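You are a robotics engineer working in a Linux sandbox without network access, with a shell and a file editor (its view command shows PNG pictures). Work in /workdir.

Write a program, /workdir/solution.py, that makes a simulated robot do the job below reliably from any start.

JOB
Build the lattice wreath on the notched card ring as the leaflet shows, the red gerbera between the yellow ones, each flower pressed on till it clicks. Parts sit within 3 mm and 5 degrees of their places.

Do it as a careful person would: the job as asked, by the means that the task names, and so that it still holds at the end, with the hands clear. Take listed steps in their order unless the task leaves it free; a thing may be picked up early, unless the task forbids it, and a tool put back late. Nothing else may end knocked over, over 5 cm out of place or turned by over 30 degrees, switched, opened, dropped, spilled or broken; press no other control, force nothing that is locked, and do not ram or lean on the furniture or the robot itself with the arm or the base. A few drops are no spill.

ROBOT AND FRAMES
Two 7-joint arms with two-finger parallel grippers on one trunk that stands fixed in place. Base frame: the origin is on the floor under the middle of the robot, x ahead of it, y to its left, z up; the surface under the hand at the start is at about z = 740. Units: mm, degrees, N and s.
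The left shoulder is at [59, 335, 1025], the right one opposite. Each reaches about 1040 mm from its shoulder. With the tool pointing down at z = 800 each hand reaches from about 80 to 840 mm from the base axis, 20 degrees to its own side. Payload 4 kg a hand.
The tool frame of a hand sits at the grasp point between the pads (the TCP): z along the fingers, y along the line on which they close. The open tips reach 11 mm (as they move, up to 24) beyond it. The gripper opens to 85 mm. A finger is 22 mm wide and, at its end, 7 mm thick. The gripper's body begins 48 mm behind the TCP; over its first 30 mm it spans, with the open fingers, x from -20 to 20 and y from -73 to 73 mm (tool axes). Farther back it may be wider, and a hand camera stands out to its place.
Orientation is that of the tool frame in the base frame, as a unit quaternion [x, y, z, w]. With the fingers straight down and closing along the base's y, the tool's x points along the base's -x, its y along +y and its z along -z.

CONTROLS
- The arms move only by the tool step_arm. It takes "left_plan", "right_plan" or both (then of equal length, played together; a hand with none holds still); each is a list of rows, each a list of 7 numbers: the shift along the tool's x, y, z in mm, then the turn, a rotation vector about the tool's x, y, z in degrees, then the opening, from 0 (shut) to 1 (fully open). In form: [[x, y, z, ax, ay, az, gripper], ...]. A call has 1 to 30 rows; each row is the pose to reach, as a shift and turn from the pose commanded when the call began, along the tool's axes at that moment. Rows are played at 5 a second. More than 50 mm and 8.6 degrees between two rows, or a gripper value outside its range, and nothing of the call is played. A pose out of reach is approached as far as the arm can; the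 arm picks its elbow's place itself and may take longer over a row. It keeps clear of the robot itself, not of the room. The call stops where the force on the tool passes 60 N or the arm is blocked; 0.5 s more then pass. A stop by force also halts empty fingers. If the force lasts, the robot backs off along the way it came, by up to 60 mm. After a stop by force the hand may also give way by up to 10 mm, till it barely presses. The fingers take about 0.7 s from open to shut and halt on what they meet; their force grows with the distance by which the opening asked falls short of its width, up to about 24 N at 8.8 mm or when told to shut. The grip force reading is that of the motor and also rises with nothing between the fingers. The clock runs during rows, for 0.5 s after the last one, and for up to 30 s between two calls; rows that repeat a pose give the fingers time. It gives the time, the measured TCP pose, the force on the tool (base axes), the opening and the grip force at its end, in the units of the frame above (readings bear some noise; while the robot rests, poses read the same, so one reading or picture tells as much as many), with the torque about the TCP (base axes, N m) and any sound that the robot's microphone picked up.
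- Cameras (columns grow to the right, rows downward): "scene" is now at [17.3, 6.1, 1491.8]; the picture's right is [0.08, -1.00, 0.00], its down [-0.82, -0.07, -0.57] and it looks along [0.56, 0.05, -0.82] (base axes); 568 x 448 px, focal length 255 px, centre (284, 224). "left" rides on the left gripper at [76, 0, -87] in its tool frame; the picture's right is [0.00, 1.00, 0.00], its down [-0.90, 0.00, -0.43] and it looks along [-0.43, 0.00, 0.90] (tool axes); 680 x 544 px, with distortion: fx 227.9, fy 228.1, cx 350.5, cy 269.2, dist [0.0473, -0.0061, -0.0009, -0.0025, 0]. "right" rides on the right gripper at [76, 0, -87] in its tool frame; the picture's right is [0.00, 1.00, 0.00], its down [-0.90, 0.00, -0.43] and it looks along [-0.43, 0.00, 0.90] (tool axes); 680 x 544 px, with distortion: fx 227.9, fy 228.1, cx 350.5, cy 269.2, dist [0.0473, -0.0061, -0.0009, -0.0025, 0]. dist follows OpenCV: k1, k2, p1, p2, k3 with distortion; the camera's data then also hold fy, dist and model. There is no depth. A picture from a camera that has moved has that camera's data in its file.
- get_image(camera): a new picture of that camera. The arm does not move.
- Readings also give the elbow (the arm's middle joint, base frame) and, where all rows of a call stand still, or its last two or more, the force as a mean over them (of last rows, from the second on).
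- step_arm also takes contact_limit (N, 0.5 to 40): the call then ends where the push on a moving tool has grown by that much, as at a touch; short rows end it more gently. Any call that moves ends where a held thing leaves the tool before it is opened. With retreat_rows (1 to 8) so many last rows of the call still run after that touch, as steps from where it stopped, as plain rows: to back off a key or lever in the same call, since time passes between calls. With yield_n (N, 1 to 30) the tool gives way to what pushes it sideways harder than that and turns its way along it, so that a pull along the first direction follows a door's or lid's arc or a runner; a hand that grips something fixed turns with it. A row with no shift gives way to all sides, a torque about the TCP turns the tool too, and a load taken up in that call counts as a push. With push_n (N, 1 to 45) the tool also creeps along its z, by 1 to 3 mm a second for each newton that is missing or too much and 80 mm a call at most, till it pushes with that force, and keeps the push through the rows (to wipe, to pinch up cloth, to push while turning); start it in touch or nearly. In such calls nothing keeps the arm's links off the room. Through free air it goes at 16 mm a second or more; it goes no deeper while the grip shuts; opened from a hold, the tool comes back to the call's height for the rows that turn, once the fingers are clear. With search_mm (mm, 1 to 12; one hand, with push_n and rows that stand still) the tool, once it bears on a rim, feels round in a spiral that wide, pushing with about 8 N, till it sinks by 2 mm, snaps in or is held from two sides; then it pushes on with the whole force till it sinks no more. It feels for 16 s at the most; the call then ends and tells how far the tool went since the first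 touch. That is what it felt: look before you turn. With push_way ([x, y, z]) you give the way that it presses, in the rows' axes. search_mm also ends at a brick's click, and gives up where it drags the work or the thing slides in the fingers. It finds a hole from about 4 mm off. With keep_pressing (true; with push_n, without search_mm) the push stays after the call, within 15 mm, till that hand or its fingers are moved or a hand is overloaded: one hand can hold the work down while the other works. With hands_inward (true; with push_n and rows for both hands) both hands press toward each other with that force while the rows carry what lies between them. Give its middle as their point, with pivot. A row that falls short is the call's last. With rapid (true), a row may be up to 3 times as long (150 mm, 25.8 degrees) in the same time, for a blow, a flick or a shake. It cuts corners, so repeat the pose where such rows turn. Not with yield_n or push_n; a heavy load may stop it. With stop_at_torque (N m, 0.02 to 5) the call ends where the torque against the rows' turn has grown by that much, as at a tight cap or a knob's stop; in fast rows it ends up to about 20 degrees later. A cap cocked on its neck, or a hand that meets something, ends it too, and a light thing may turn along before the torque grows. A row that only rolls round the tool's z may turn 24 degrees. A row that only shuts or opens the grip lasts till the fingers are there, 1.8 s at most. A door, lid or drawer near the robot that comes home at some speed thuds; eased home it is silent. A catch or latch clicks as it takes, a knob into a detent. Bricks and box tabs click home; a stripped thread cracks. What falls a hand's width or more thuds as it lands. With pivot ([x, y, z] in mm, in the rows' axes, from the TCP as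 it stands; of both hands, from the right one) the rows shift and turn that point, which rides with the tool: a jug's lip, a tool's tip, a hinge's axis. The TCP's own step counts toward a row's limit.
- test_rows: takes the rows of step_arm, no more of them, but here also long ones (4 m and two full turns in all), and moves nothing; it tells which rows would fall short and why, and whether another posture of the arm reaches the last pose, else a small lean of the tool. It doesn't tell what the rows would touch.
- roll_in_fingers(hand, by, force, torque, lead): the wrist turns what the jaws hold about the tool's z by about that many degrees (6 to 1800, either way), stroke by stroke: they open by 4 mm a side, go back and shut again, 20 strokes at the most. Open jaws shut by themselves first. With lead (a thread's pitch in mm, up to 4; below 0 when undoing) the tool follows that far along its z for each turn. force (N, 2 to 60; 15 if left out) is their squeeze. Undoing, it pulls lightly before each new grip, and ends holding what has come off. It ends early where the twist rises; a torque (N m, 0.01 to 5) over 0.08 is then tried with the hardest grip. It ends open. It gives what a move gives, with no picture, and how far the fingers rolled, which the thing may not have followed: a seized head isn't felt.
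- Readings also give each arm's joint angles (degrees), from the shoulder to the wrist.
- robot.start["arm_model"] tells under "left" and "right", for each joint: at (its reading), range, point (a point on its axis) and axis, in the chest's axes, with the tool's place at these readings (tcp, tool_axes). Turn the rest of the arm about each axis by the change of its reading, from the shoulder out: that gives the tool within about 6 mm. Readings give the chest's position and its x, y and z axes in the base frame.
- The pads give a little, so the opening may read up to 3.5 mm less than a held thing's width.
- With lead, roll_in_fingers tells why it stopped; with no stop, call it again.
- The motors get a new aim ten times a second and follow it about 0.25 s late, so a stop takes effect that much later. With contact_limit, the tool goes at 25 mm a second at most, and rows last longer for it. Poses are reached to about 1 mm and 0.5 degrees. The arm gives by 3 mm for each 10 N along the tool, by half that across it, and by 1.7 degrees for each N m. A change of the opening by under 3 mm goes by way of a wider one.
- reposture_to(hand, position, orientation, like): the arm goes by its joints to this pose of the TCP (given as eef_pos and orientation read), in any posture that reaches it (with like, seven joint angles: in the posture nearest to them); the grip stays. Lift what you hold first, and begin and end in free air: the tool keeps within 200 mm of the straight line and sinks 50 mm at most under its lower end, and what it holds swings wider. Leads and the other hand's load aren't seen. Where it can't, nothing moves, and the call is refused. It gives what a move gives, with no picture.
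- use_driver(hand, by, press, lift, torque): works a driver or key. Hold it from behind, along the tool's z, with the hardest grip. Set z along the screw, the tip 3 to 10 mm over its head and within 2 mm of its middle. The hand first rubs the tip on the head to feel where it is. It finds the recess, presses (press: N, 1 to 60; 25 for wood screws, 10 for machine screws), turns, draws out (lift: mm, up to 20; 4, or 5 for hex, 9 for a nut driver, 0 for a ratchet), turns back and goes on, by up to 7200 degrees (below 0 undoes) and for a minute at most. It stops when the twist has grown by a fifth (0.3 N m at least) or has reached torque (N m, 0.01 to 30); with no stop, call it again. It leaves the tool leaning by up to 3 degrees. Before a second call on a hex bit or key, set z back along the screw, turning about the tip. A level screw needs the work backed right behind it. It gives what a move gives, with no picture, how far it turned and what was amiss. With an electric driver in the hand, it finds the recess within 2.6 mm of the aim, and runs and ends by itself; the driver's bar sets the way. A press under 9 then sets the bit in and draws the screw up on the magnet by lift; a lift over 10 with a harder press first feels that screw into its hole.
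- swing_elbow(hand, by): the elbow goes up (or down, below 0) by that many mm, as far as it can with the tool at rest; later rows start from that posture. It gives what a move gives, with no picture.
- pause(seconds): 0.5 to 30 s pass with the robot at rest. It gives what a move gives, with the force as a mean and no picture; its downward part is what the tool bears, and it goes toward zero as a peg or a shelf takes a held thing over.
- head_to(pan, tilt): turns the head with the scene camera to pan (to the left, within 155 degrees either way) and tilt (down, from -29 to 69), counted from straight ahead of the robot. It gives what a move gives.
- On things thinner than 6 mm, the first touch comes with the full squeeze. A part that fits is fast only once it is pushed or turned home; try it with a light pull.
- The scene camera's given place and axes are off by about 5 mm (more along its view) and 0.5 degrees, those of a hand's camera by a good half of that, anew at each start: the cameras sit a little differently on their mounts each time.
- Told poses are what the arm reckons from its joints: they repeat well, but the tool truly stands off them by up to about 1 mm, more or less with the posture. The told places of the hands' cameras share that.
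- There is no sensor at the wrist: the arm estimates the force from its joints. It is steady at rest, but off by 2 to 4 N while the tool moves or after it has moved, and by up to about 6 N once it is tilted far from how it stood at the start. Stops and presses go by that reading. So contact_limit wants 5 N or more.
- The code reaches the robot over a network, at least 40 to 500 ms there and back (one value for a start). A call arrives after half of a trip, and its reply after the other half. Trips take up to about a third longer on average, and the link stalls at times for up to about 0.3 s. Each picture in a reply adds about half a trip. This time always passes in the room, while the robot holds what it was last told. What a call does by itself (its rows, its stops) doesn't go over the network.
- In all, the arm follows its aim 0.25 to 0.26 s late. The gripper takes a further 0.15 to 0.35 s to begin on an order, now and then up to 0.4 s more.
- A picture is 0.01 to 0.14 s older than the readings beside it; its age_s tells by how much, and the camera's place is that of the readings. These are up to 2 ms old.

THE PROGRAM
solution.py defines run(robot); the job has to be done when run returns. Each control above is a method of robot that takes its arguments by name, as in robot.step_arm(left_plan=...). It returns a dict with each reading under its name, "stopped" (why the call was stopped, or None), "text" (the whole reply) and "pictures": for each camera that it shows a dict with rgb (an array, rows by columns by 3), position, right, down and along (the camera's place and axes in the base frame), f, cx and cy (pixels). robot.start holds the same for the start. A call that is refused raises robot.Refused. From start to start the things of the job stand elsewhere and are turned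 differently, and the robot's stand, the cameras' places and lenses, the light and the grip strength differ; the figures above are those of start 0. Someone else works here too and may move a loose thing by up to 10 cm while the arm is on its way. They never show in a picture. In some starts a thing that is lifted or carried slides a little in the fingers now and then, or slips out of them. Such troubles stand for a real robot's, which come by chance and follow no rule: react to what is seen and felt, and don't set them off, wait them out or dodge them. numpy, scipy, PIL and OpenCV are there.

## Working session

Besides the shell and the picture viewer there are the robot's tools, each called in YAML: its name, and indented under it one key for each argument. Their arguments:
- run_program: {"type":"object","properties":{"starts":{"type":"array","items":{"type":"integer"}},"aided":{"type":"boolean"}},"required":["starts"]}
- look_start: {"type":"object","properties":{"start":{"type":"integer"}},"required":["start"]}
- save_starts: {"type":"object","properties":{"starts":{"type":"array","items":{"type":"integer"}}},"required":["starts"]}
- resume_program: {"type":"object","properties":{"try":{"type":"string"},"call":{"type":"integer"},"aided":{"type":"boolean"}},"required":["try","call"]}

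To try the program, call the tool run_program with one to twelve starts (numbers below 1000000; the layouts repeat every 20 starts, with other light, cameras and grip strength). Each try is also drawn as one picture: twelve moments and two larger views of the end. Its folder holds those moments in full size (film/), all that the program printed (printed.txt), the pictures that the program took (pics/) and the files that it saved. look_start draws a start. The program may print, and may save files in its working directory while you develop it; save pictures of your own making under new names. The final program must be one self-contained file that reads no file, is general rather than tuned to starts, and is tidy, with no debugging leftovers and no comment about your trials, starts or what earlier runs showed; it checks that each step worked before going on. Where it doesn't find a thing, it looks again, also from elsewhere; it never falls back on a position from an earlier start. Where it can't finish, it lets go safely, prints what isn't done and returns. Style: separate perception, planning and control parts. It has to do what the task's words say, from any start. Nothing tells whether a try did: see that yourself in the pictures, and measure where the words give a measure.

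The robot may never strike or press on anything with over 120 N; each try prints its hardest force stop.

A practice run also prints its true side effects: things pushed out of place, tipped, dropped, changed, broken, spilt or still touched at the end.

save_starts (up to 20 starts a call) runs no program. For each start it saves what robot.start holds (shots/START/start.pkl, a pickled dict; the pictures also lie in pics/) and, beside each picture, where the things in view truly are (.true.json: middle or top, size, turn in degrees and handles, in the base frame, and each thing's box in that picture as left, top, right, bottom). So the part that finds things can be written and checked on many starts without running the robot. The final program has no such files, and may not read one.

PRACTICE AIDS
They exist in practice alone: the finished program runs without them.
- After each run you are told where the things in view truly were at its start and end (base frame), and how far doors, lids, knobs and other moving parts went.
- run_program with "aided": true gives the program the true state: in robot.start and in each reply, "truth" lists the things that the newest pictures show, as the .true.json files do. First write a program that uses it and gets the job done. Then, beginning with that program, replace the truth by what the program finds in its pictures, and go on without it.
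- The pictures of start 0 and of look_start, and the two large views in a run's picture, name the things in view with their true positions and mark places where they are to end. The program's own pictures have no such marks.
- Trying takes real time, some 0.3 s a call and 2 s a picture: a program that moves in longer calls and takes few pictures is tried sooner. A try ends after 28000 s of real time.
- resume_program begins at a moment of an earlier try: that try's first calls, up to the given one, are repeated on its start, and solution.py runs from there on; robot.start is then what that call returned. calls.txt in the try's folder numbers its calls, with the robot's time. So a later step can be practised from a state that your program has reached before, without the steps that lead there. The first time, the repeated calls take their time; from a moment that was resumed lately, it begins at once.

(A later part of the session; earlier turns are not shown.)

View /workdir/tmp/o.png

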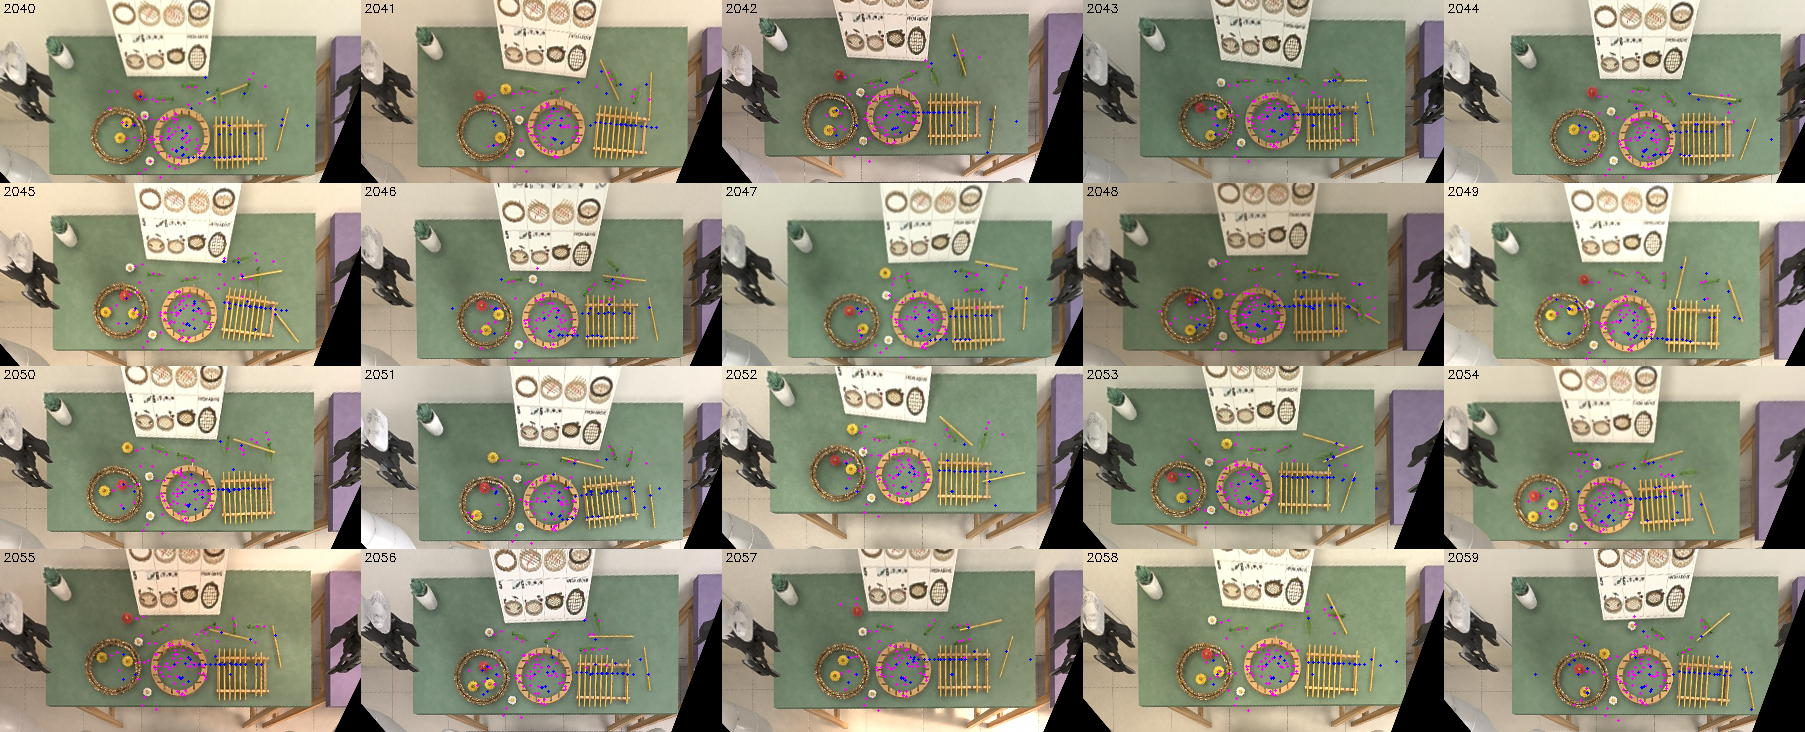

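```bash
cd /workdir; cat build.sh; wc -l src/*.py solution.py
```

```text
#!/bin/bash
cd /workdir; cat src/[a-z]_*.py > tmp/sol.py; cp tmp/sol.py solution.py
if [ "$1" = dev ]; then echo "$2" >> solution.py; cat src/dev.py >> solution.py; fi
python3 -c "import solution"
   253 src/a_model.py
   240 src/b_view.py
   331 src/c_ring.py
   600 src/d_parts.py
   142 src/dev.py
   519 src/e_plan.py
    34 src/explib.py
   261 src/f_control.py
   566 src/g_job.py
  2913 solution.py
  5859 total
```

```bash
cd /workdir; cat src/e_plan.py; cat src/dev.py
```

```text
# ======================================================================================
# Planning: tool poses for looking, gripping and placing, and the ways between them
# ======================================================================================

STICK_OPENING, FERN_OPENING, PLAIT_OPENING, WIDE_OPENING = 18.0, 28.0, 50.0, 71.0
TRAVEL_HEIGHT = 108.0               # of the TCP: what it holds then clears the flowers
MOST_LEAN = 72.0                    # of the tool from upright, with its camera on top
MOST_GRIP_LEAN = 35.0               # and with its camera underneath
OUT_OF_REACH = 1000.0
SURVEY_HEIGHT, STICK_LOOK_HEIGHT = 250.0, 185.0
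SURVEY_PLACES = [(470, -250), (640, -330), (560, 30), (470, 330), (470, -520), (620, 300),
                 (400, 0), (470, 560)]


def tool_pose(place, yaw, lean=np.zeros(3)):
    """The tool pointing down; at yaw zero its camera is on the robot's side."""
    return Frame(np.array(place, float), turn(lean) @ turn(UP * yaw) @ TOOL_DOWN)


def drawn_back(pose, distance):
    return pose.moved(-distance * pose.axes[:, 2])


def drawn_clear(pose):
    """The tool drawn back along its fingers till they are above what they have let go of."""
    return drawn_back(pose, 35 / max(0.3, -pose.axes[2, 2]))


def yaw_and_lean(pose):
    lean = swing(-UP, pose.axes[:, 2])
    return angle_of(-(turn(-lean) @ pose.axes)[:, 0]), lean


def shoulder(hand):
    return SHOULDER * [1, SIDE[hand], 1]


def stretch(hand, pose):
    """How far the wrist would be from the shoulder."""
    return float(np.linalg.norm(pose([0, 0, -WRIST_TO_TCP]) - shoulder(hand)))


def twist(hand, pose):
    """The last joint's share of the yaw, from one end of its range; 180 is the middle."""
    outward = angle_of(pose.origin - shoulder(hand))
    return SIDE[hand] * (yaw_and_lean(pose)[0] - outward) % 360


def unwound_yaw(hand, pose):
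    """The pose's yaw, counted so that turning between two never crosses the joint's stop."""
    return angle_of(pose.origin - shoulder(hand)) + SIDE[hand] * twist(hand, pose)


def wrist_angles(hand, pose):
    """About how far the wrist would be bent and the forearm rolled, with the elbow up."""
    span, reach = pose([0, 0, -WRIST_TO_TCP]) - shoulder(hand), stretch(hand, pose)
    hinge = unit(np.cross(UP, span))
    cosine = np.clip((reach ** 2 + FOREARM ** 2 - UPPER_ARM ** 2) / (2 * reach * FOREARM), -1, 1)
    bend = swing(turn(hinge * np.degrees(np.arccos(cosine))) @ span, pose.axes[:, 2])
    return np.linalg.norm(bend), np.degrees(np.arccos(hinge @ unit(bend)))


def strain(hand, pose):
    """A cost: near zero for an easy pose, OUT_OF_REACH and more for an impossible one."""
    reach, off_middle = stretch(hand, pose), abs(twist(hand, pose) - 180)
    bend, roll = wrist_angles(hand, pose)
    return (OUT_OF_REACH * (not ARM_FOLDED < reach < ARM_SPAN or off_middle > 165 or bend > 115)
            + 0.3 * max(0, reach - 640, 320 - reach) + 1.5 * max(0, off_middle - 130)
            + 5 * max(0, bend - 100, 35 - bend) + 3 * max(0, roll - 85)
            + 3 * np.linalg.norm(yaw_and_lean(pose)[1]))


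def hand_boxes(width, opening):
    """The room that the hand takes while its fingers close from this opening to this width.

    Each box reaches from the wrist to a z of the tool, and lies on both sides of its y:
    (least x, most x, least y, most y, z).
    """
    inner, outer, tip = width / 2, opening / 2, tip_reach(width)
    return [(-11, 11, inner, outer + 8, tip), (-11, 11, inner, outer + 14, tip - 6),
            (-15, 15, inner, outer + 28, tip - 37), (-20, 20, inner, outer + 36, tip - 47),
            (-45, 100, 0, 35, -76)]


def hand_corners(pose, width, opening):
    return pose([(x, way * y, z) for *xs, _, y, z in hand_boxes(width, opening)
                 for x in xs for way in (-1, 1)])


def ring_tops(plait_on):
    """Points on top of the ring or its plait, and of the pegs."""
    radii = PEG_CIRCLE + np.array([-1, 0, 1]) * (PLAIT_WIDTH / 2 if plait_on else 14)
    rim = heading(np.arange(0, 360, 2.0)) * radii[:, None, None]
    height = RING_HEIGHT + PLAIT_HEIGHT * plait_on
    return np.vstack([*(rim + UP * height), PEGS + UP * PEG_HEIGHT])


def leaflet_distances(leaflet, points):
    """How far these points are from the leaflet and its stand."""
    x, y, z = np.moveaxis(leaflet.inverse()(points), -1, 0)
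    c, s, _ = heading(LEAFLET_LEAN)
    return np.max([z * s - x * c, np.abs(y) - LEAFLET_WIDTH / 2, z - LEAFLET_HEIGHT], axis=0)


def straight_path(hand, way, step, windings=0):
    """Poses a row apart along a way, at whose start the last joint has made so many more turns."""
    def numbers(pose):
        return np.r_[pose.origin, unwound_yaw(hand, pose), yaw_and_lean(pose)[1]]

    poses, a = [], numbers(way[0])
    a[3] += 360 * SIDE[hand] * windings
    for b in map(numbers, way[1:]):
        if abs(b[3] - a[3]) > 350:
            b[3] = a[3] + wrap(b[3] - a[3])
        count = max(1, np.linalg.norm(b[:3] - a[:3]) / step,
                    (abs(b[3] - a[3]) + np.linalg.norm(b[4:] - a[4:])) / 7.8)
        poses += [tool_pose(v[:3], v[3], v[4:])
                  for v in np.linspace(a, b, int(np.ceil(count)) + 1)[1:]]
        a = b
    return poses


def way_round(leaflet, hand, way, body):
    """The way with its longest leg bent, if that takes the body near the leaflet.

    The body is made of points in the tool's axes: the hand and what it holds.
    """
    def nearness(leg):
        points = [pose(body) for pose in straight_path(hand, leg, 15.0)]
        return (np.maximum(30 - leaflet_distances(leaflet, points).min(axis=1), 0) ** 2).sum()

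    def lengths(poses):
        return [level_distance(a.origin, b.origin) for a, b in zip(poses, poses[1:])]

    def retreats(pose):
        away = heading(angle_of(pose.origin - leaflet([600, 0, 0])))
        poses = (pose.moved(away * distance) for distance in (50, 100, 160, 240))
        return [[]] + [[pose] for pose in poses if strain(hand, pose) < OUT_OF_REACH]

    k = int(np.argmax(lengths(way)))
    start, end = way[k:k + 2]
    if leaflet is None or max(lengths(way)) < 40 or not nearness([start, end]):
        return way
    legs = ([start, *first, *last, end] for first, last in product(retreats(start), retreats(end)))
    return way[:k] + min(legs, key=lambda leg: nearness(leg) + 6 * sum(lengths(leg))) + way[k + 2:]


@dataclass
class Obstacles:
    """What a hand has to keep clear of."""
    leaflet: Frame                  # or None
    wreath: np.ndarray              # points on top of all that is built
    failed: list                    # tool poses at which the fingers got no hold

    def leaflet_distance(self, points):
        """How far the nearest of these points is from the leaflet and its stand."""
        return leaflet_distances(self.leaflet, points).min() if self.leaflet else np.inf

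    def hidden(self, points, eye):
        """Whether the leaflet stands between the eye and any of these points."""
        return self.leaflet_distance(np.linspace(eye, points, 20)[:-1]) < 0

    def hand_room(self, pose, opening):
        """How far the fingers, their knuckles and the camera are from the leaflet."""
        return self.leaflet_distance(hand_corners(pose, opening, opening))

    def crowding(self, pose, opening):
        """A cost for bringing the hand near the leaflet."""
        return 10 * max(0, 11 - self.hand_room(pose, opening))

    def wrist_room(self, pose):
        wrist = pose([0, 0, -WRIST_TO_TCP])
        return min(self.leaflet_distance(wrist), np.linalg.norm(self.wreath - wrist, axis=1).min())

    def overlap(self, pose, width, opening):
        """How far the hand would have to draw back to be clear of the wreath."""
        x, y, z = pose.inverse()(self.wreath).T
        margin = 1.5
        return max((reach + margin - z)[(x0 - margin < x) & (x < x1 + margin) & (y0 < np.abs(y))
                                        & (np.abs(y) < y1 + margin)].max(initial=0)
                   for x0, x1, y0, y1, reach in hand_boxes(width, opening))

    def failures_at(self, pose):
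        """About how often a grasp like this one has failed."""
        def likeness(other):
            turned = np.linalg.norm(turn_vector(pose.axes.T @ other.axes))
            apart = np.hypot(level_distance(pose.origin, other.origin) / 8, wrap(turned, 180) / 20)
            return np.exp(-apart ** 2) * (1.0 if turned < 90 else 0.5)

        return sum(map(likeness, self.failed))


def within_reach(hand, pose, pivot, axis=None):
    """The pose, leant about the pivot by as little as brings it within the arm's reach."""
    if axis is None:
        axis = unit(np.cross(UP, pose.origin - shoulder(hand)))
    leans = np.outer(sorted(np.arange(-30.0, 31), key=abs), axis)
    wrists = Rotation.from_rotvec(leans, degrees=True).apply(pose([0, 0, -WRIST_TO_TCP]) - pivot)
    reached = np.linalg.norm(wrists + pivot + UP * 30 - shoulder(hand), axis=1) < ARM_SPAN - 4
    return pose.turned_about(pivot, leans[reached.argmax()])


def look_pose(hand, eye, height, yaw):
    """The tool at this height with its camera over the point eye, or as near as it gets."""
    pose = tool_pose(at_height(eye + heading(yaw) * CAMERA_PLACE[0], height), yaw)
    while stretch(hand, pose) < ARM_FOLDED + 5:
        pose = pose.moved([5, 0, 0])
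    while stretch(hand, within_reach(hand, pose, pose.origin)) > ARM_SPAN:
        pose = pose.moved(10 * heading(angle_of(shoulder(hand) - pose.origin)))
    return within_reach(hand, pose, pose.origin)


def survey_pose(hand, place):
    yaw = 90.0 * SIDE[hand]
    return look_pose(hand, at_height(place, 0) - heading(yaw) * 40, SURVEY_HEIGHT, yaw)


def rest_pose(hand):
    return tool_pose(at_height([380, 500 * SIDE[hand]], SURVEY_HEIGHT), 90.0 * SIDE[hand])


def rest_posture(hand):
    """About the joint angles at rest, with the elbow up."""
    pose = rest_pose(hand)
    inward = -SIDE[hand] * angle_of(pose.origin - shoulder(hand))
    return [float(inward), 15.0, 0.0, 100.0, 0.0, 65.0, float(180 - twist(hand, pose))]


def nearer_hand(place):
    return "left" if place[1] > 0 else "right"


def calibration_poses(hand, middle):
    """Views of the ring from all round, near and far."""
    outward = angle_of(middle - shoulder(hand))
    poses = []
    for turned, height, ahead in ((45, 150, 30), (110, 85, -25), (170, 170, 35),
                                  (230, 85, -25), (295, 130, 20)):
        yaw = outward + SIDE[hand] * turned
        poses.append(tool_pose(at_height(middle + heading(yaw) * ahead, height), yaw))
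    return poses


def clear_look_pose(hand, eye, height, yaw, obstacles):
    """A pose for looking, raised as far as the leaflet makes it necessary."""
    poses = (look_pose(hand, eye, height + rise, yaw) for rise in range(0, 400, 10))
    return next(pose for pose in poses if obstacles.hand_room(pose, FULL_OPENING) > 0)


def inspection_poses(hand, part, yaw, obstacles, other_side):
    """Two poses from which to measure a part: to its side, and over it."""
    def looking_from(place):
        return clear_look_pose(hand, place, height, yaw, obstacles)

    def cost(pose):
        return (strain(hand, pose) + obstacles.crowding(pose, FULL_OPENING)
                + pose.origin @ [0.2, 0, 5] + 200 * obstacles.hidden(part.ends, pose(CAMERA_PLACE)))

    height, back = (STICK_LOOK_HEIGHT, 60) if part.family == "stick" else (97.0, 38)
    eye = part.place - heading(yaw) * back
    best, other = sorted((looking_from(eye + heading(yaw + way) * (40 + height / 2))
                          for way in (-90, 90)), key=cost)
    return other if other_side and cost(other) < cost(best) + 100 else best, looking_from(eye)


@dataclass
class Hold:
    """A way to hold a part."""
    tips: np.ndarray                # the point between the ends of the fingers
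    yaw: float
    up: np.ndarray                  # from there toward the wrist
    width: float                    # once the fingers hold the part
    opening: float                  # on the way in
    play: float = 3.5               # by how much the width may be off
    spare: float = 0.0              # by how much higher the fingers would still hold it
    cost: float = 0.0
    makeshift: bool = False         # good only for putting the part down elsewhere


@dataclass
class Grasp:
    hold: Hold
    pose: Frame
    cost: float
    raised: float = 0.0             # by how much the tool stays above the hold, to clear the wreath


def stick_holds(stick):
    """Off the middle, so that one end shows under the hand's camera, and best so that the
    fingers will come down between the sticks of the first layer."""
    costs = ({56: 0, 44: 25, 68: 30, 36: 40} if stick.kind == "long"
             else {20: 0, 32: 25, 44: 30, 54: 20})
    return [Hold(stick.frame([way * offset, 0, 0]) - UP * 5.5,
                 angle_of(-way * stick.frame.axes[:, 0]), UP, 2 * STICK_RADIUS, STICK_OPENING,
                 spare=3.0, cost=cost)
            for way in (1, -1) for offset, cost in costs.items()]


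def leant_up(yaw, lean):
    """Toward the wrist of a hand that leans by this angle to its camera's side."""
    return turn(-lean * heading(yaw + 90)) @ UP


def collar_holds(fern):
    """Best with the leaf under the hand's camera. Where the fern is hemmed in, the fingers
    may stand off the middle, open less, or come down over the leaf."""
    holds = []
    for way, shift, tighter in product(range(0, 360, 30), (0, -5, 5), (0, 6)):
        over_leaf, yaw = way % 180 != 0, fern.frame.yaw + way
        tips = fern.frame(UP * COLLAR_HEIGHT / 2) + heading(yaw) * shift
        holds.append(Hold(tips if over_leaf else tips - UP * 3, yaw, UP, 2 * COLLAR_RADIUS,
                          FERN_OPENING - tighter, play=7.5 if fern.doubtful else 3.5,
                          spare=1.0 if over_leaf else 3.5,
                          cost={180: 0, 0: 60}.get(way, 110) + 8 * abs(shift) + 6 * tighter,
                          makeshift=over_leaf))
    return holds


def leaf_holds(fern):
    """Across the leaf, for a fern whose collar can't be got at."""
    holds, roll = [], abs(fern.frame.axes[2, 1])
    for station, way, tighter in product(range(27, 73, 9), (180, 0), (0, 7)):
        half_width = np.interp(station, LEAF_STATIONS, LEAF_HALF_WIDTHS) + 1
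        width = 2 * half_width * np.sqrt(1 - roll ** 2)
        holds.append(Hold(fern.frame([station, 0, 2]) - UP * (7 + half_width * roll),
                          fern.frame.yaw + way, UP, width, width + 14 - tighter, play=7.0,
                          spare=5.0, cost=220 + 2 * abs(station - 45) + 6 * tighter,
                          makeshift=True))
    return holds


def fern_holds(fern):
    """For one that is upside down the hand leans over the leaf, to have more room to turn."""
    holds = collar_holds(fern) + leaf_holds(fern)
    if fern.frame.tilt < 90:
        return holds
    yaw = fern.frame.yaw + 180
    leaning = Hold(fern.frame([-8, 0, COLLAR_HEIGHT - 2]), yaw, leant_up(yaw, MOST_GRIP_LEAN),
< truncated lines 339-404 >
...overlap(grasp.pose, hold.width, hold.opening)
            grasp.raised = min(overlap, hold.spare)
            grasp.pose = drawn_back(grasp.pose, grasp.raised)
            crowding = obstacles.crowding(grasp.pose, hold.opening)
            grasp.cost += (crowding + 5 * overlap + 150 * np.sqrt(max(0, overlap - hold.spare - 1))
                           + 150 * obstacles.failures_at(grasp.pose))
            to_tool = held_frame(grasp.pose, part).inverse()
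            at_seat = min((strain(hand, seat @ to_tool) for seat in seats if not hold.makeshift),
                          default=0)
            grasp.cost += 0.5 * at_seat
            if view:
                grasp.cost += 0.05 * abs(wrap(hold.yaw - yaw_and_lean(view.tool)[0]))
            best = grasp if not best or grasp.cost < best.cost else best
            if not crowding and at_seat < OUT_OF_REACH:
                break
    return best


def plan_plait_grasp(hand, plait, ring, obstacles, view):
    """A grasp across the plait's rim, on the side of the ring that faces this arm."""
    grasps = []
    for angle, way in product(np.arange(0, 360, 7.5), (-90, 90)):
        if np.abs(wrap(angle - np.array(PEG_ANGLES))).min() < 12:
            continue
        hold = Hold(plait(heading(angle) * PEG_CIRCLE + UP * 2), plait.yaw + angle + way,
                    plait.axes[:, 2], PLAIT_WIDTH, PLAIT_OPENING)
        grasp = grasp_for(hand, hold, view, may_roll=False)
        grasp.cost += (strain(hand, ring @ plait.inverse() @ grasp.pose)
                       + 0.3 * abs(wrap(ring.yaw + angle - 135 * SIDE[hand]))
                       + obstacles.crowding(grasp.pose, hold.opening)
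                       + 10 * obstacles.overlap(grasp.pose, hold.width, hold.opening)
                       + 150 * obstacles.failures_at(grasp.pose))
        grasps.append(grasp)
    return min(grasps, key=lambda grasp: grasp.cost)


def observer_pose(hand, ring, holder):
    """Where the free hand watches the eyelets that are far from the holding hand."""
    pegs = ring(PEGS)
    far = pegs[level_distance(pegs, holder.origin) > 150].mean(axis=0) - ring.origin
    return look_pose(hand, ring.origin + unit(far) * 75, 135, angle_of(far))


def held_frame(tool, part):
    """A part's frame in the tool. The pads centre it, and a stick they also square up."""
    held = tool.inverse() @ part.frame
    if part.kind == "plait":
        return held
    if part.family == "stick":
        along = held.axes[:, 0] * np.sign(held.axes[0, 0])
        pitch = np.degrees(np.arctan2(-along[2], along[0]))
        return Frame(held.origin * [1, 0, 1], turn([0, pitch, 0]) @ turn([180, 0, 0]))
    if part.family == "flower":
        held.axes = turn(swing(-UP, held.axes[:, 2])) @ turn([180, 0, 0])
    gripped = held(UP * (PETAL_HEIGHT if part.family == "flower" else COLLAR_HEIGHT / 2))
    return held.moved([0, -gripped[1], 0])


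def spun(frame, angles):
    return [frame @ Frame.level([0, 0, 0], angle) for angle in angles]


def easiest(hand, poses, tool_now):
    """The index of the pose that is easiest for the arm to go to."""
    return int(np.argmin([strain(hand, pose) + 0.05 * abs(twist(hand, pose) - twist(hand, tool_now))
                          for pose in poses]))


def leaf_straddle(hand, seat, tool_now):
    """The tool astride the plait, where a fern's leaf should lie on it."""
    place = seat([LEAF_MIDDLE[0], 0, tip_reach(FULL_OPENING) - 1])
    poses = [tool_pose(place, seat.yaw + way) for way in (0, 180)]
    return poses[easiest(hand, poses, tool_now)]


def setting_down_pose(hand, held, hold, spot, obstacles):
    """The tool's pose that stands the held part on this spot: as upright as the hand gets
    it, unless that isn't enough for it to fall the right way up."""
    def posed(yaw):
        tool = tool_pose(spot, yaw)
        part = tool @ held.frame
        if part.tilt < MOST_LEAN + 85:
            tool = tool.moved(0, unit(swing(part.axes[:, 2], UP)) * min(part.tilt, MOST_LEAN))
            part = tool @ held.frame
        middle = Part(held.kind, Frame.level(part.origin, part.yaw)).middle
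        corners = hand_corners(tool, hold.width, WIDE_OPENING)[:, 2]
        lowest = min(*Part(held.kind, part).outline[:, 2], *corners, *(corners[-4:] - 10))
        return tool.moved(spot - [middle[0], middle[1], lowest - 1])

    def cost(pose):
        # A fern is easiest to take again if it lies across the table.
        askew = abs(heading((pose @ held.frame).yaw)[0]) if held.kind == "fern" else 0
        return (strain(hand, pose) + strain(hand, drawn_clear(pose).moved(UP * 50)) + 30 * askew
                - 60 * pose.axes[0, 2] + 5 * max(0, 110 - obstacles.wrist_room(pose))
                + obstacles.crowding(pose, WIDE_OPENING)
                + 20 * obstacles.overlap(pose, hold.width, WIDE_OPENING))

    return min(map(posed, np.arange(0, 360, 15.0)), key=cost)


def free_place(view, hand, near, ring):
    """A bare spot on the table that this hand reaches with ease, or None."""
    grid = view.footprint(0, 0.25)
    bare = ndimage.median_filter(view.sample(grid.points, view.bare), 2) > 0.5
    room = ndimage.distance_transform_edt(np.pad(bare, 1))[1:-1, 1:-1] / grid.scale
    good = ((room > 72) & (level_distance(grid.points, ring.origin) > RING_OUTER)
            & (np.abs(grid.points[..., 1]) < 580)
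            & (np.abs(level_distance(grid.points, shoulder(hand)) - 480) < 170))
    spots = grid.points[good]
    if not len(spots):
        return None
    worth = (np.minimum(room[good], 105) - 0.15 * level_distance(spots, near)
             - 0.3 * np.maximum(level_distance(spots, shoulder(hand)) - 520, 0))
    return spots[worth.argmax()]




# ---------------- development only ----------------
import pickle as _pk, traceback as _tb, sys as _sys
np.set_printoptions(suppress=True, precision=2, linewidth=200)
_run = run
_LOG = []
_G = {}
def _cast(r):
    if not globals().get('_CAST'): return
    for c, p in (r.get('pictures') or {}).items():
        if c not in _G:
            w, t, e = _rng.choice([-0.2, 0.16, 0.16]), _rng.choice([-0.05, 0, 0.05]), _rng.choice([-0.2, -0.05])
            _G[c] = np.exp(np.array([w - t / 2, 0, -0.65 * w - t]) + e); print('  CAST', c, w, t, e)
        p['rgb'] = np.clip(p['rgb'] * _G[c], 0, 255).astype(np.uint8)
class _Spy:
    def __init__(s, r): _cast(r.start); s.r = r; s.start = r.start; s.Refused = r.Refused; s.n = 0; s.truth = r.start.get('truth'); s.t = 0
    def __getattr__(s, k):
        def f(**kw):
            r = getattr(s.r, k)(**kw); _cast(r); s.n += 1; s.truth = r.get('truth'); s.t = r.get('clock', s.t)
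            if r.get('stopped') or r.get('heard'): print(f'  #{s.n}', k, r.get('stopped'), r.get('heard'), [(r.get(h + '_eef_pos'), r.get(h + '_gripper_width')) for h in SIDE if h + '_plan' in kw])
            if k == 'swing_elbow': print(f'  #{s.n} swing', kw, r[kw['hand'] + '_joint angles'], round(twist(kw['hand'], _J.arms[kw['hand']].aim)))
            if k == 'reposture_to': print(f'  #{s.n} REPOSTURE', kw['like'], r[kw['hand'] + '_joint angles'], r[kw['hand'] + '_eef_pos'])
            odd = {a: b for a, b in r.items() if a not in s.start and 'stopped' not in a and 'allow' not in a and 'mean' not in a and a not in ('taken', 'heard')}
            if odd and k != 'swing_elbow': print(f'  #{s.n} ODD', odd)
            return r
        return f
def _true(kind, p):
    T = [t for t in (_S.truth or []) if kind in t['name']]
    if not T: return ''
    t = min(T, key=lambda t: np.linalg.norm(np.array(t['centre']) - p))
    return f"true-est {np.array(t['centre']) - p} yaw {t['yaw']} tilt {t['tilt']}"
def _mid(k, f): return f({'stick': [0, 0, 0], 'fern': [46.5, 0, 4.5], 'plait': [0, 0, 7], 'short': [0, 0, 0], 'long': [0, 0, 0]}.get(k, [0, 0, 11]))
def _hook(c, name, after=None, before=None):
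    o = getattr(c, name)
    def f(*a, **k):
        if before: before(*a)
        r = o(*a, **k)
        if after: after(r, *a)
        return r
    setattr(c, name, f)
def _look(v, arm):
    st = [f.name for f in _tb.extract_stack() if f.name not in ('f', '_look', 'run', 'build', 'attempt')][-3:]
    fr = lambda f: (f.origin, f.axes)
    _LOG.append(dict(n=_S.n, hand=arm.hand, told=v.told.origin + UP * arm.height_error, aim=fr(arm.aim), meas=fr(arm.measured), mount=arm.mount, he=arm.height_error, w=arm.width, where=st, truth=_S.truth,
                     ring=_J.ring and fr(_J.ring), filled=len(_J.filled), held=arm.held and (arm.held.kind, fr(arm.held.frame)), guess=getattr(_J, '_g', None)))
def _insp0(j, arm, g, *a): j._g = (g.kind, (g.frame.origin, g.frame.axes), g.length)
def _insp(r, j, arm, g, *a):
    p = r[0]; print(f'  #{_S.n} seen {arm.hand} {p.kind} {p.place} yaw {p.frame.yaw:.1f} tilt {p.frame.tilt:.1f} L {p.length:.1f}', _true(p.kind, _mid(p.kind, p.frame)))
def _held(tag, arm):
    if arm.held:
        f = arm.measured @ arm.held.frame; k = arm.held.kind
        print(f'  #{_S.n} {tag} {k} in hand {arm.held.frame.origin} w {arm.width} off aim {arm.measured.origin - arm.aim.origin} yaw {f.yaw:.1f} tilt {f.tilt:.1f} tw {twist(arm.hand, arm.aim):.0f} q7 {arm.reply[arm.hand + "_joint angles"][6]}', _true(k, _mid(k, f)))
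def _init(r, j, robot):
    global _J; _J = j
_hook(Arm, 'look', _look); _hook(Job, 'inspect', _insp, _insp0); _hook(Job, '__init__', _init)
_hook(Arm, 'lift', lambda r, arm, *a: _held('picked', arm)); _hook(Arm, 'feel', before=lambda arm, *a: _held('lower', arm)); _hook(Arm, 'release', before=lambda arm, *a: _held('release', arm))
_hook(Job, 'set_up', lambda r, j, h: print(f'  #{_S.n} mount', h, j.arms[h].mount, 'he %.2f' % j.arms[h].height_error))
_hook(Job, 'attempt', lambda r, j, what, *a: j.ring and print(f'#{_S.n} t={_S.t} done {what}; ring {j.ring.origin[:2]} {j.ring.yaw:.2f}', _true('ring', j.ring(UP * 26))))
_hook(Job, 'inspect_plait', lambda r, j, g: print(f'  #{_S.n} plait', r[1].origin, 'yaw %.1f tilt %.1f' % (r[1].yaw, r[1].tilt), _true('plait', r[1](UP * 7)), 'off seat %.1f' % np.linalg.norm(r[1](PEGS) - j.ring(PEGS + UP * 20), axis=1).max()))
_fp = fit_plait
def fit_plait(s, p, pv, st):
    r = _fp(s, p, pv, st)
    if st[0] == 0.1: print(f'  #{_S.n} align n {len(s)} off {level_distance(r[0](PEGS), PEGS)} tilt {r[0].tilt:.2f} miss {r[1].max():.2f}')
    return r
_att = Job.attempt
def _attempt(j, what, *a):
    if _WREATH and 'flower' in what and 'flower' not in _WREATH: return
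    try: _att(j, what, *a)
    except Unfinished as e:
        if _WREATH or 'fern' not in what and 'flower' not in what: raise
        print('Trouble: GAVE UP', what)
Job.attempt = _attempt
_DROP = globals().get('_DROP', {}); _rng = np.random.default_rng()
_travel = Arm.travel; _WREATH = globals().get('_WREATH', {}); _DONE = {}
def _dtravel(arm, pose, *a, **k):
    n = None
    if arm.held and level_distance(arm.aim.origin, pose.origin) > 60:
        h = k.get('height', TRAVEL_HEIGHT)
        P = arm._path([arm.raised(p, h) for p in (arm.aim, pose)] + [pose], 35.0)
        if _rng.random() < _DROP.get(arm.held.family, 0): n = _rng.integers(1, len(P))
        key = len(_J.ferns), len(_J.flowers)
        if _WREATH.get(arm.held.family, 0) > _DONE.get(key, 0) and _tb.extract_stack()[-2].name == 'push_onto_peg':
            near = [i for i, p in enumerate(P) if i and level_distance(p.origin, _J.ring.origin) < 160 and level_distance(p.origin, pose.origin) > 25]
            if near: n = _rng.choice(near); _DONE[key] = _DONE.get(key, 0) + 1
    if n is not None:
        if n > 15: arm._play(P[:n - 6] + [P[n - 7]]); P = P[n - 6:]; n = 6
        P = P[:n + 2]; st = [arm.aim.inverse() @ p for p in P]
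        arm.reply = _S.step_arm(**{arm.hand + '_plan': [[*map(float, s.origin), *map(float, turn_vector(s.axes)), 0.0 if i < n else min(1, (arm.grasp.hold.width + 14) / 85)] for i, s in enumerate(st)]})
        print(f'  #{_S.n} FORCED DROP of {arm.held.kind} at {P[-1].origin}')
        arm._restart_aim(); arm._play([arm.aim], free=False); arm.held = None
        raise Dropped(arm.aim.origin)
    return _travel(arm, pose, *a, **k)
Arm.travel = _dtravel
_pop = Job.push_onto_peg
def _tpop(j, arm, seat, *a):
    if arm.held.kind == 'fern' and _rng.random() < globals().get('_TURN', 0):
        e = _rng.uniform(-20, 20); print(f'  #{_S.n} FORCED TURN {e:.0f}'); seat = seat @ Frame.level([0, 0, 0], e)
    return _pop(j, arm, seat, *a)
Job.push_onto_peg = _tpop
_hook(Arm, 'grip', before=lambda arm, p, g: print(f'  #{_S.n} grasp cost {g.cost:.0f} hold {g.hold.cost:.0f} tips {g.pose([0, 0, tip_reach(g.hold.width)])} lean {yaw_and_lean(g.pose)[1]} yaw {g.hold.yaw:.0f}', 'MAKESHIFT' * bool(g.hold.makeshift)))
_hook(Arm, 'put_down', before=lambda arm, p, *a: print(f'  #{_S.n} PUT DOWN {arm.held.kind} at {p.origin} lean {yaw_and_lean(p)[1]}'))
_hook(Arm, 'nudge_between', before=lambda arm, *a: print(f'  #{_S.n} NUDGE'))
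_fl = fit_leaf
def fit_leaf(v, f, free):
    r = _fl(v, f, free)
    if _tb.extract_stack()[-2].name == 'sight_seated_fern': print(f'  #{_S.n} leaf off {wrap(r[0].yaw - f.yaw):.1f} match {r[1]:.2f} seat yaw {f.yaw:.1f}', _true('fern', _mid('fern', f)))
    return r
_hook(Job, 'follow_stick', lambda r, j, arm, s, a: print(f'  #{_S.n} FOLLOW {s.kind} {s.length:.0f} -> {r.kind} {r.length:.0f} at {arm.aim.origin}', _true('stick', r.place)))
if globals().get('_FOLLOW'):
    def may_be_longer(v, s): return True
_mhs = Job.measure_held_stick; _LATED = set()
def _lmhs(j, arm, seat):
    _mhs(j, arm, seat)
    if len(j.filled) not in _LATED:
        _LATED.add(len(j.filled))
        if _rng.random() < globals().get('_LATE', 0):
            seated = arm.carrying_to(j.ring @ seat)
            P = arm._path([seated.moved(UP * 58), seated.moved(UP * 22)], 30.0); P = [arm.aim] * 2 + P + P[-1:] * 2
            n = _rng.integers(0, len(P) - 3); st = [arm.aim.inverse() @ p for p in P]
            arm.reply = _S.step_arm(**{arm.hand + '_plan': [[*map(float, s.origin), *map(float, turn_vector(s.axes)), 0.0 if i < n else 0.2] for i, s in enumerate(st)]})
            print(f'  #{_S.n} FORCED DROP of {arm.held.kind} late, row {n} of {len(P)}')
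            arm._restart_aim(); arm.held = None; arm.opening = 18.0
            raise Dropped(arm.aim.origin)
Job.measure_held_stick = _lmhs
_wr = way_round
def way_round(leaflet, hand, way, body):
    r = _wr(leaflet, hand, way, body)
    if leaflet:
        room = lambda w: leaflet_distances(leaflet, [p(body) for p in straight_path(hand, w, 10.0)]).min()
        if len(r) != len(way) or room(r) < 12: print(f'  #{_S.n}', 'DETOUR' if len(r) != len(way) else 'CLOSE', hand, 'room %.0f -> %.0f' % (room(way), room(r)), 'held' * (len(body) > 20), [p.origin.round().astype(int).tolist() for p in r])
    return r
if globals().get('_LATTICE'):
    def _stop(j): raise Unfinished('LATTICE DONE')
    Job.lay_plait = _stop
def run(robot):
    global _S
    _S = _Spy(robot)
    try: _run(_S)
    except Exception: print(_tb.format_exc())
    _pk.dump(_LOG, open('log.pkl', 'wb'))
    print(' ' * 3000)
```

```bash
cd /workdir; ./build.sh dev; cat src/f_control.py
```

```text
# ======================================================================================
# Control: one arm with its gripper and camera
# ======================================================================================

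class Setback(Exception):
    """A step didn't work; it is worth another look and another try."""


class Dropped(Setback):
    def __init__(self, place):
        super().__init__("it slipped out of the fingers")
        self.place = place


class RingLost(Setback):
    """The ring isn't where it was."""


class Unfinished(Exception):
    """The job can't go on."""


class Arm:
    READING_NOISE = np.diag([0.45] * 3 + [0.25] * 3) ** 2
    TOUCH_FORCE = 7.0

    def __init__(self, robot, hand):
        self.robot, self.hand, self.reply = robot, hand, robot.start
        self.mount, self.height_error = np.zeros(6), 0.0
        self.cast = colour_cast(robot.start["pictures"][hand])
        self.opening = FULL_OPENING
        self.held = None            # the part in the fingers, its frame in the tool's axes
        self.grasp = self.leaflet = None
        self.heard = ""
        self.fell_short = False
        self._restart_aim()

    @property
    def measured(self):
        place = np.array(self.reply[f"{self.hand}_eef_pos"]) - UP * self.height_error
        return Frame(place, Rotation.from_quat(self.reply[f"{self.hand}_orientation"]).as_matrix())

    @property
    def width(self):
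        return float(np.clip(self.reply[f"{self.hand}_gripper_width"], 0, FULL_OPENING))

    @property
    def joints(self):
        return self.reply[f"{self.hand}_joint angles"]

    @property
    def yaw(self):
        return yaw_and_lean(self.aim)[0]

    @property
    def twist_excess(self):
        """By how much the last joint is turned farther than the tool's pose suggests."""
        return 180 - self.joints[6] - twist(self.hand, self.aim)

    @property
    def body(self):
        """Points on the hand and on what it holds, in the tool's axes."""
        opening = max(self.width, self.opening)
        corners = hand_corners(Frame(np.zeros(3), np.eye(3)), self.width, opening)
        return np.vstack([corners, self.held.outline]) if self.held else corners

    @property
    def droop(self):
        """By how much an end of the held part hangs lower than a level part would."""
        if not self.held:
            return 0.0
        lowest = self.aim(self.held.ends)[:, 2].min()
        return max(0.0, self.aim.origin[2] - tip_reach(0) - 8 - lowest)

    @property
    def clicked(self):
        return "snap" in self.heard or "click" in self.heard

    def _restart_aim(self):
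        self.aim, self._doubt = self.measured, self.READING_NOISE.copy()

    def _advance_aim(self, pose, settled):
        """Rows count from the commanded pose, which isn't told: a filter keeps track of it."""
        carry = np.eye(6)
        carry[:3, 3:] = np.cross(np.eye(3), np.radians(pose.origin - self.aim.origin)).T
        self._doubt = carry @ self._doubt @ carry.T + 0.01 * self.READING_NOISE
        self.aim = pose
        if not settled:
            return
        error = np.r_[self.measured.origin - pose.origin,
                      turn_vector(self.measured.axes @ pose.axes.T)]
        if np.abs(error).max() < 2.5:
            gain = self._doubt @ np.linalg.inv(self._doubt + self.READING_NOISE)
            self.aim = pose.moved(*np.split(gain @ error, 2))
            self._doubt = self._doubt - gain @ self._doubt
        else:
            self._restart_aim()

    def _play(self, poses, free=True, **options):
        """Plays poses as rows. Gives why the arm stopped early, or None."""
        while poses:
            turns = [np.linalg.norm(turn_vector(self.aim.axes.T @ p.axes)) for p in poses[:30]]
            count = next((k for k, angle in enumerate(turns) if angle > 165), len(turns))
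            batch, poses = poses[:count], poses[count:]
            steps = [self.aim.inverse() @ pose for pose in batch]
            rows = [[*map(float, step.origin), *map(float, turn_vector(step.axes)),
                     self.opening / FULL_OPENING] for step in steps]
            self.reply = self.robot.step_arm(**{f"{self.hand}_plan": rows}, **options)
            self.heard += str(self.reply.get("heard") or "")
            if self.reply["stopped"] or "out of reach" in self.reply["text"]:
                self._restart_aim()
                return self.reply["stopped"] or "out of reach"
            self._advance_aim(batch[-1], free and not poses)
        return None

    def _path(self, waypoints, step):
        way = way_round(self.leaflet, self.hand, [self.aim, *waypoints], self.body)
        return straight_path(self.hand, way, step, round(self.twist_excess / 360))

    def move(self, *waypoints, step=45.0):
        """Moves through free air: straight, unless the leaflet is in the way."""
        poses = self._path(waypoints, step)
        stopped = self._play(poses + poses[-1:])
        if stopped == "out of reach":
            self.raise_elbow()
            poses = self._path(waypoints[-2:], step)
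            stopped = self._play(poses + poses[-1:])
        self.fell_short = self.fell_short or stopped == "out of reach"
        self.check_hold()
        if stopped:
            raise Setback(stopped)

    def raise_elbow(self):
        """With the elbow at its highest, the wrist has its whole range."""
        self.reply = self.robot.swing_elbow(hand=self.hand, by=150)
        self._doubt = self._doubt + self.READING_NOISE
        self._advance_aim(self.aim, True)

    def restore_posture(self):
        """Goes to rest in the usual posture, if the arm has fallen short of a pose or has its
        shoulder or wrist turned over."""
        swivel, _, upper_roll, _, lower_roll, wrist_bend, _ = self.joints
        if not (self.fell_short or max(abs(swivel), abs(upper_roll)) > 120
                or abs(lower_roll) > 150 or wrist_bend < 0):
            return
        rest = rest_pose(self.hand)
        self._play(self._path([self.raised(self.aim, SURVEY_HEIGHT), rest], 35.0))
        self.raise_elbow()
        self.reply = self.robot.reposture_to(
            hand=self.hand, position=(rest.origin + UP * self.height_error).tolist(),
            orientation=Rotation.from_matrix(rest.axes).as_quat().tolist(),
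            like=rest_posture(self.hand))
        self.fell_short = False
        self._restart_aim()
        self.check_hold()

    def raised(self, pose, height):
        lifted = pose.moved(UP * max(0, TABLE + height - pose.origin[2]))
        return within_reach(self.hand, lifted, lifted.origin)

    def travel(self, pose, opening=None, height=TRAVEL_HEIGHT):
        """Up, across and down to a pose; an empty hand takes this opening on the way."""
        if opening is not None:
            self.opening = opening
        height += self.droop
        low = [end for end in (self.aim, pose) if end.origin[2] < TABLE + height - 3]
        self.move(*(self.raised(end, height) for end in low), pose,
                  step=35.0 if self.held else 45.0)
        if not self.held and abs(wrap(self.twist_excess)) > 25:
            self.raise_elbow()

    def feel(self, pose, force=TOUCH_FORCE):
        """Goes slowly to a pose, or till it meets something. Gives how far short it ended."""
        self._play(self._path([pose], 4.5), free=False, contact_limit=force)
        self.check_hold()
        return float(self.measured.origin[2] - pose.origin[2])

    def set_fingers(self, opening):
        self.opening = opening
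        self._play([self.aim], free=False)

    def look(self):
        picture = self.robot.get_image(camera=self.hand)["pictures"][self.hand]
        return View(picture, self.cast, self.mount, self.height_error, self.width)

    def touch_table(self, place):
        """Feels for the table with shut fingers, and counts heights from there."""
        contact = tool_pose(at_height(place, tip_reach(0)), self.yaw)
        self.travel(contact.moved(UP * 25), opening=0.0)
        self.feel(contact.moved(-UP * 25))
        if not self.reply["stopped"]:
            raise Setback("the table isn't where it should be")
        error = self.measured.origin[2] - contact.origin[2]
        self.height_error += error
        self.aim = self.aim.moved(-UP * error)

    def grip(self, part, grasp):
        """Comes down on a part, grips it and checks that it is between the fingers."""
        hold = grasp.hold
        self.opening, self.heard = hold.opening, ""
        self.move(self.raised(grasp.pose, grasp.pose.origin[2] - TABLE + 70),
                  grasp.pose.moved(UP * 32), step=35.0)
        growth = tip_reach(hold.width) - tip_reach(hold.opening)    # of the fingers as they close
        if self.feel(grasp.pose) > max(3.5, hold.spare - grasp.raised - growth):
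            raise Setback("something is in the way of the fingers")
        if self.reply["stopped"] and growth > 1.5:
            self.move(self.aim.moved(UP * (growth + 1)))
        self.set_fingers(0.0)
        width = self.width
        if abs(width - hold.width) > hold.play or width < 2:
            self.set_fingers(hold.opening)
            raise Setback(f"the fingers closed to {width:.0f} mm, not {hold.width:.0f}")
        self.held = Part(part.kind, held_frame(self.measured, part), STICK_LENGTH.get(part.kind, 0))
        self.grasp = grasp

    def nudge_between(self, pose, width):
        """Comes down open and narrows the fingers to this width, to centre a thing."""
        self.travel(pose.moved(UP * 25), FULL_OPENING)
        self.feel(pose)
        self.set_fingers(width)
        self.set_fingers(width + 14)
        self.move(drawn_clear(self.aim), step=18.0)

    def draw_out(self):
        """Draws a fern that slopes up along its leaf: its lower end may be under a stick."""
        along = (self.aim @ self.held.frame).axes[:, 0]
        if abs(along[2]) > 0.2:
            self.move(self.aim.moved(along * np.sign(along[2]) * 14), step=5.0)

    def lift(self):
        self.move(self.aim.moved(UP * 25), step=12.0)

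    def carrying_to(self, frame):
        """The tool's pose that has the held part at this frame."""
        return frame @ self.held.frame.inverse()

    def easiest_seat(self, seats):
        """The index of the seat that is easiest to take the held part to."""
        return easiest(self.hand, map(self.carrying_to, seats), self.aim)

    def check_hold(self):
        if self.held and self.width < 0.5 * self.grasp.hold.width and not self.clicked:
            self.held, self.opening = None, self.grasp.hold.opening
            raise Dropped(self.aim.origin)

    def put_down(self, pose, opening=None):
        self.travel(pose.moved(UP * 30))
        self.feel(pose.moved(UP * 0.5))
        self.release(opening)

    def put_back(self):
        """Takes what the hand holds, if anything, to where it was picked up."""
        if self.held:
            self.put_down(self.grasp.pose)

    def release(self, opening=None):
        self.held = None
        self.set_fingers(opening or self.grasp.hold.opening)
        self.move(drawn_clear(self.aim), step=18.0)
```

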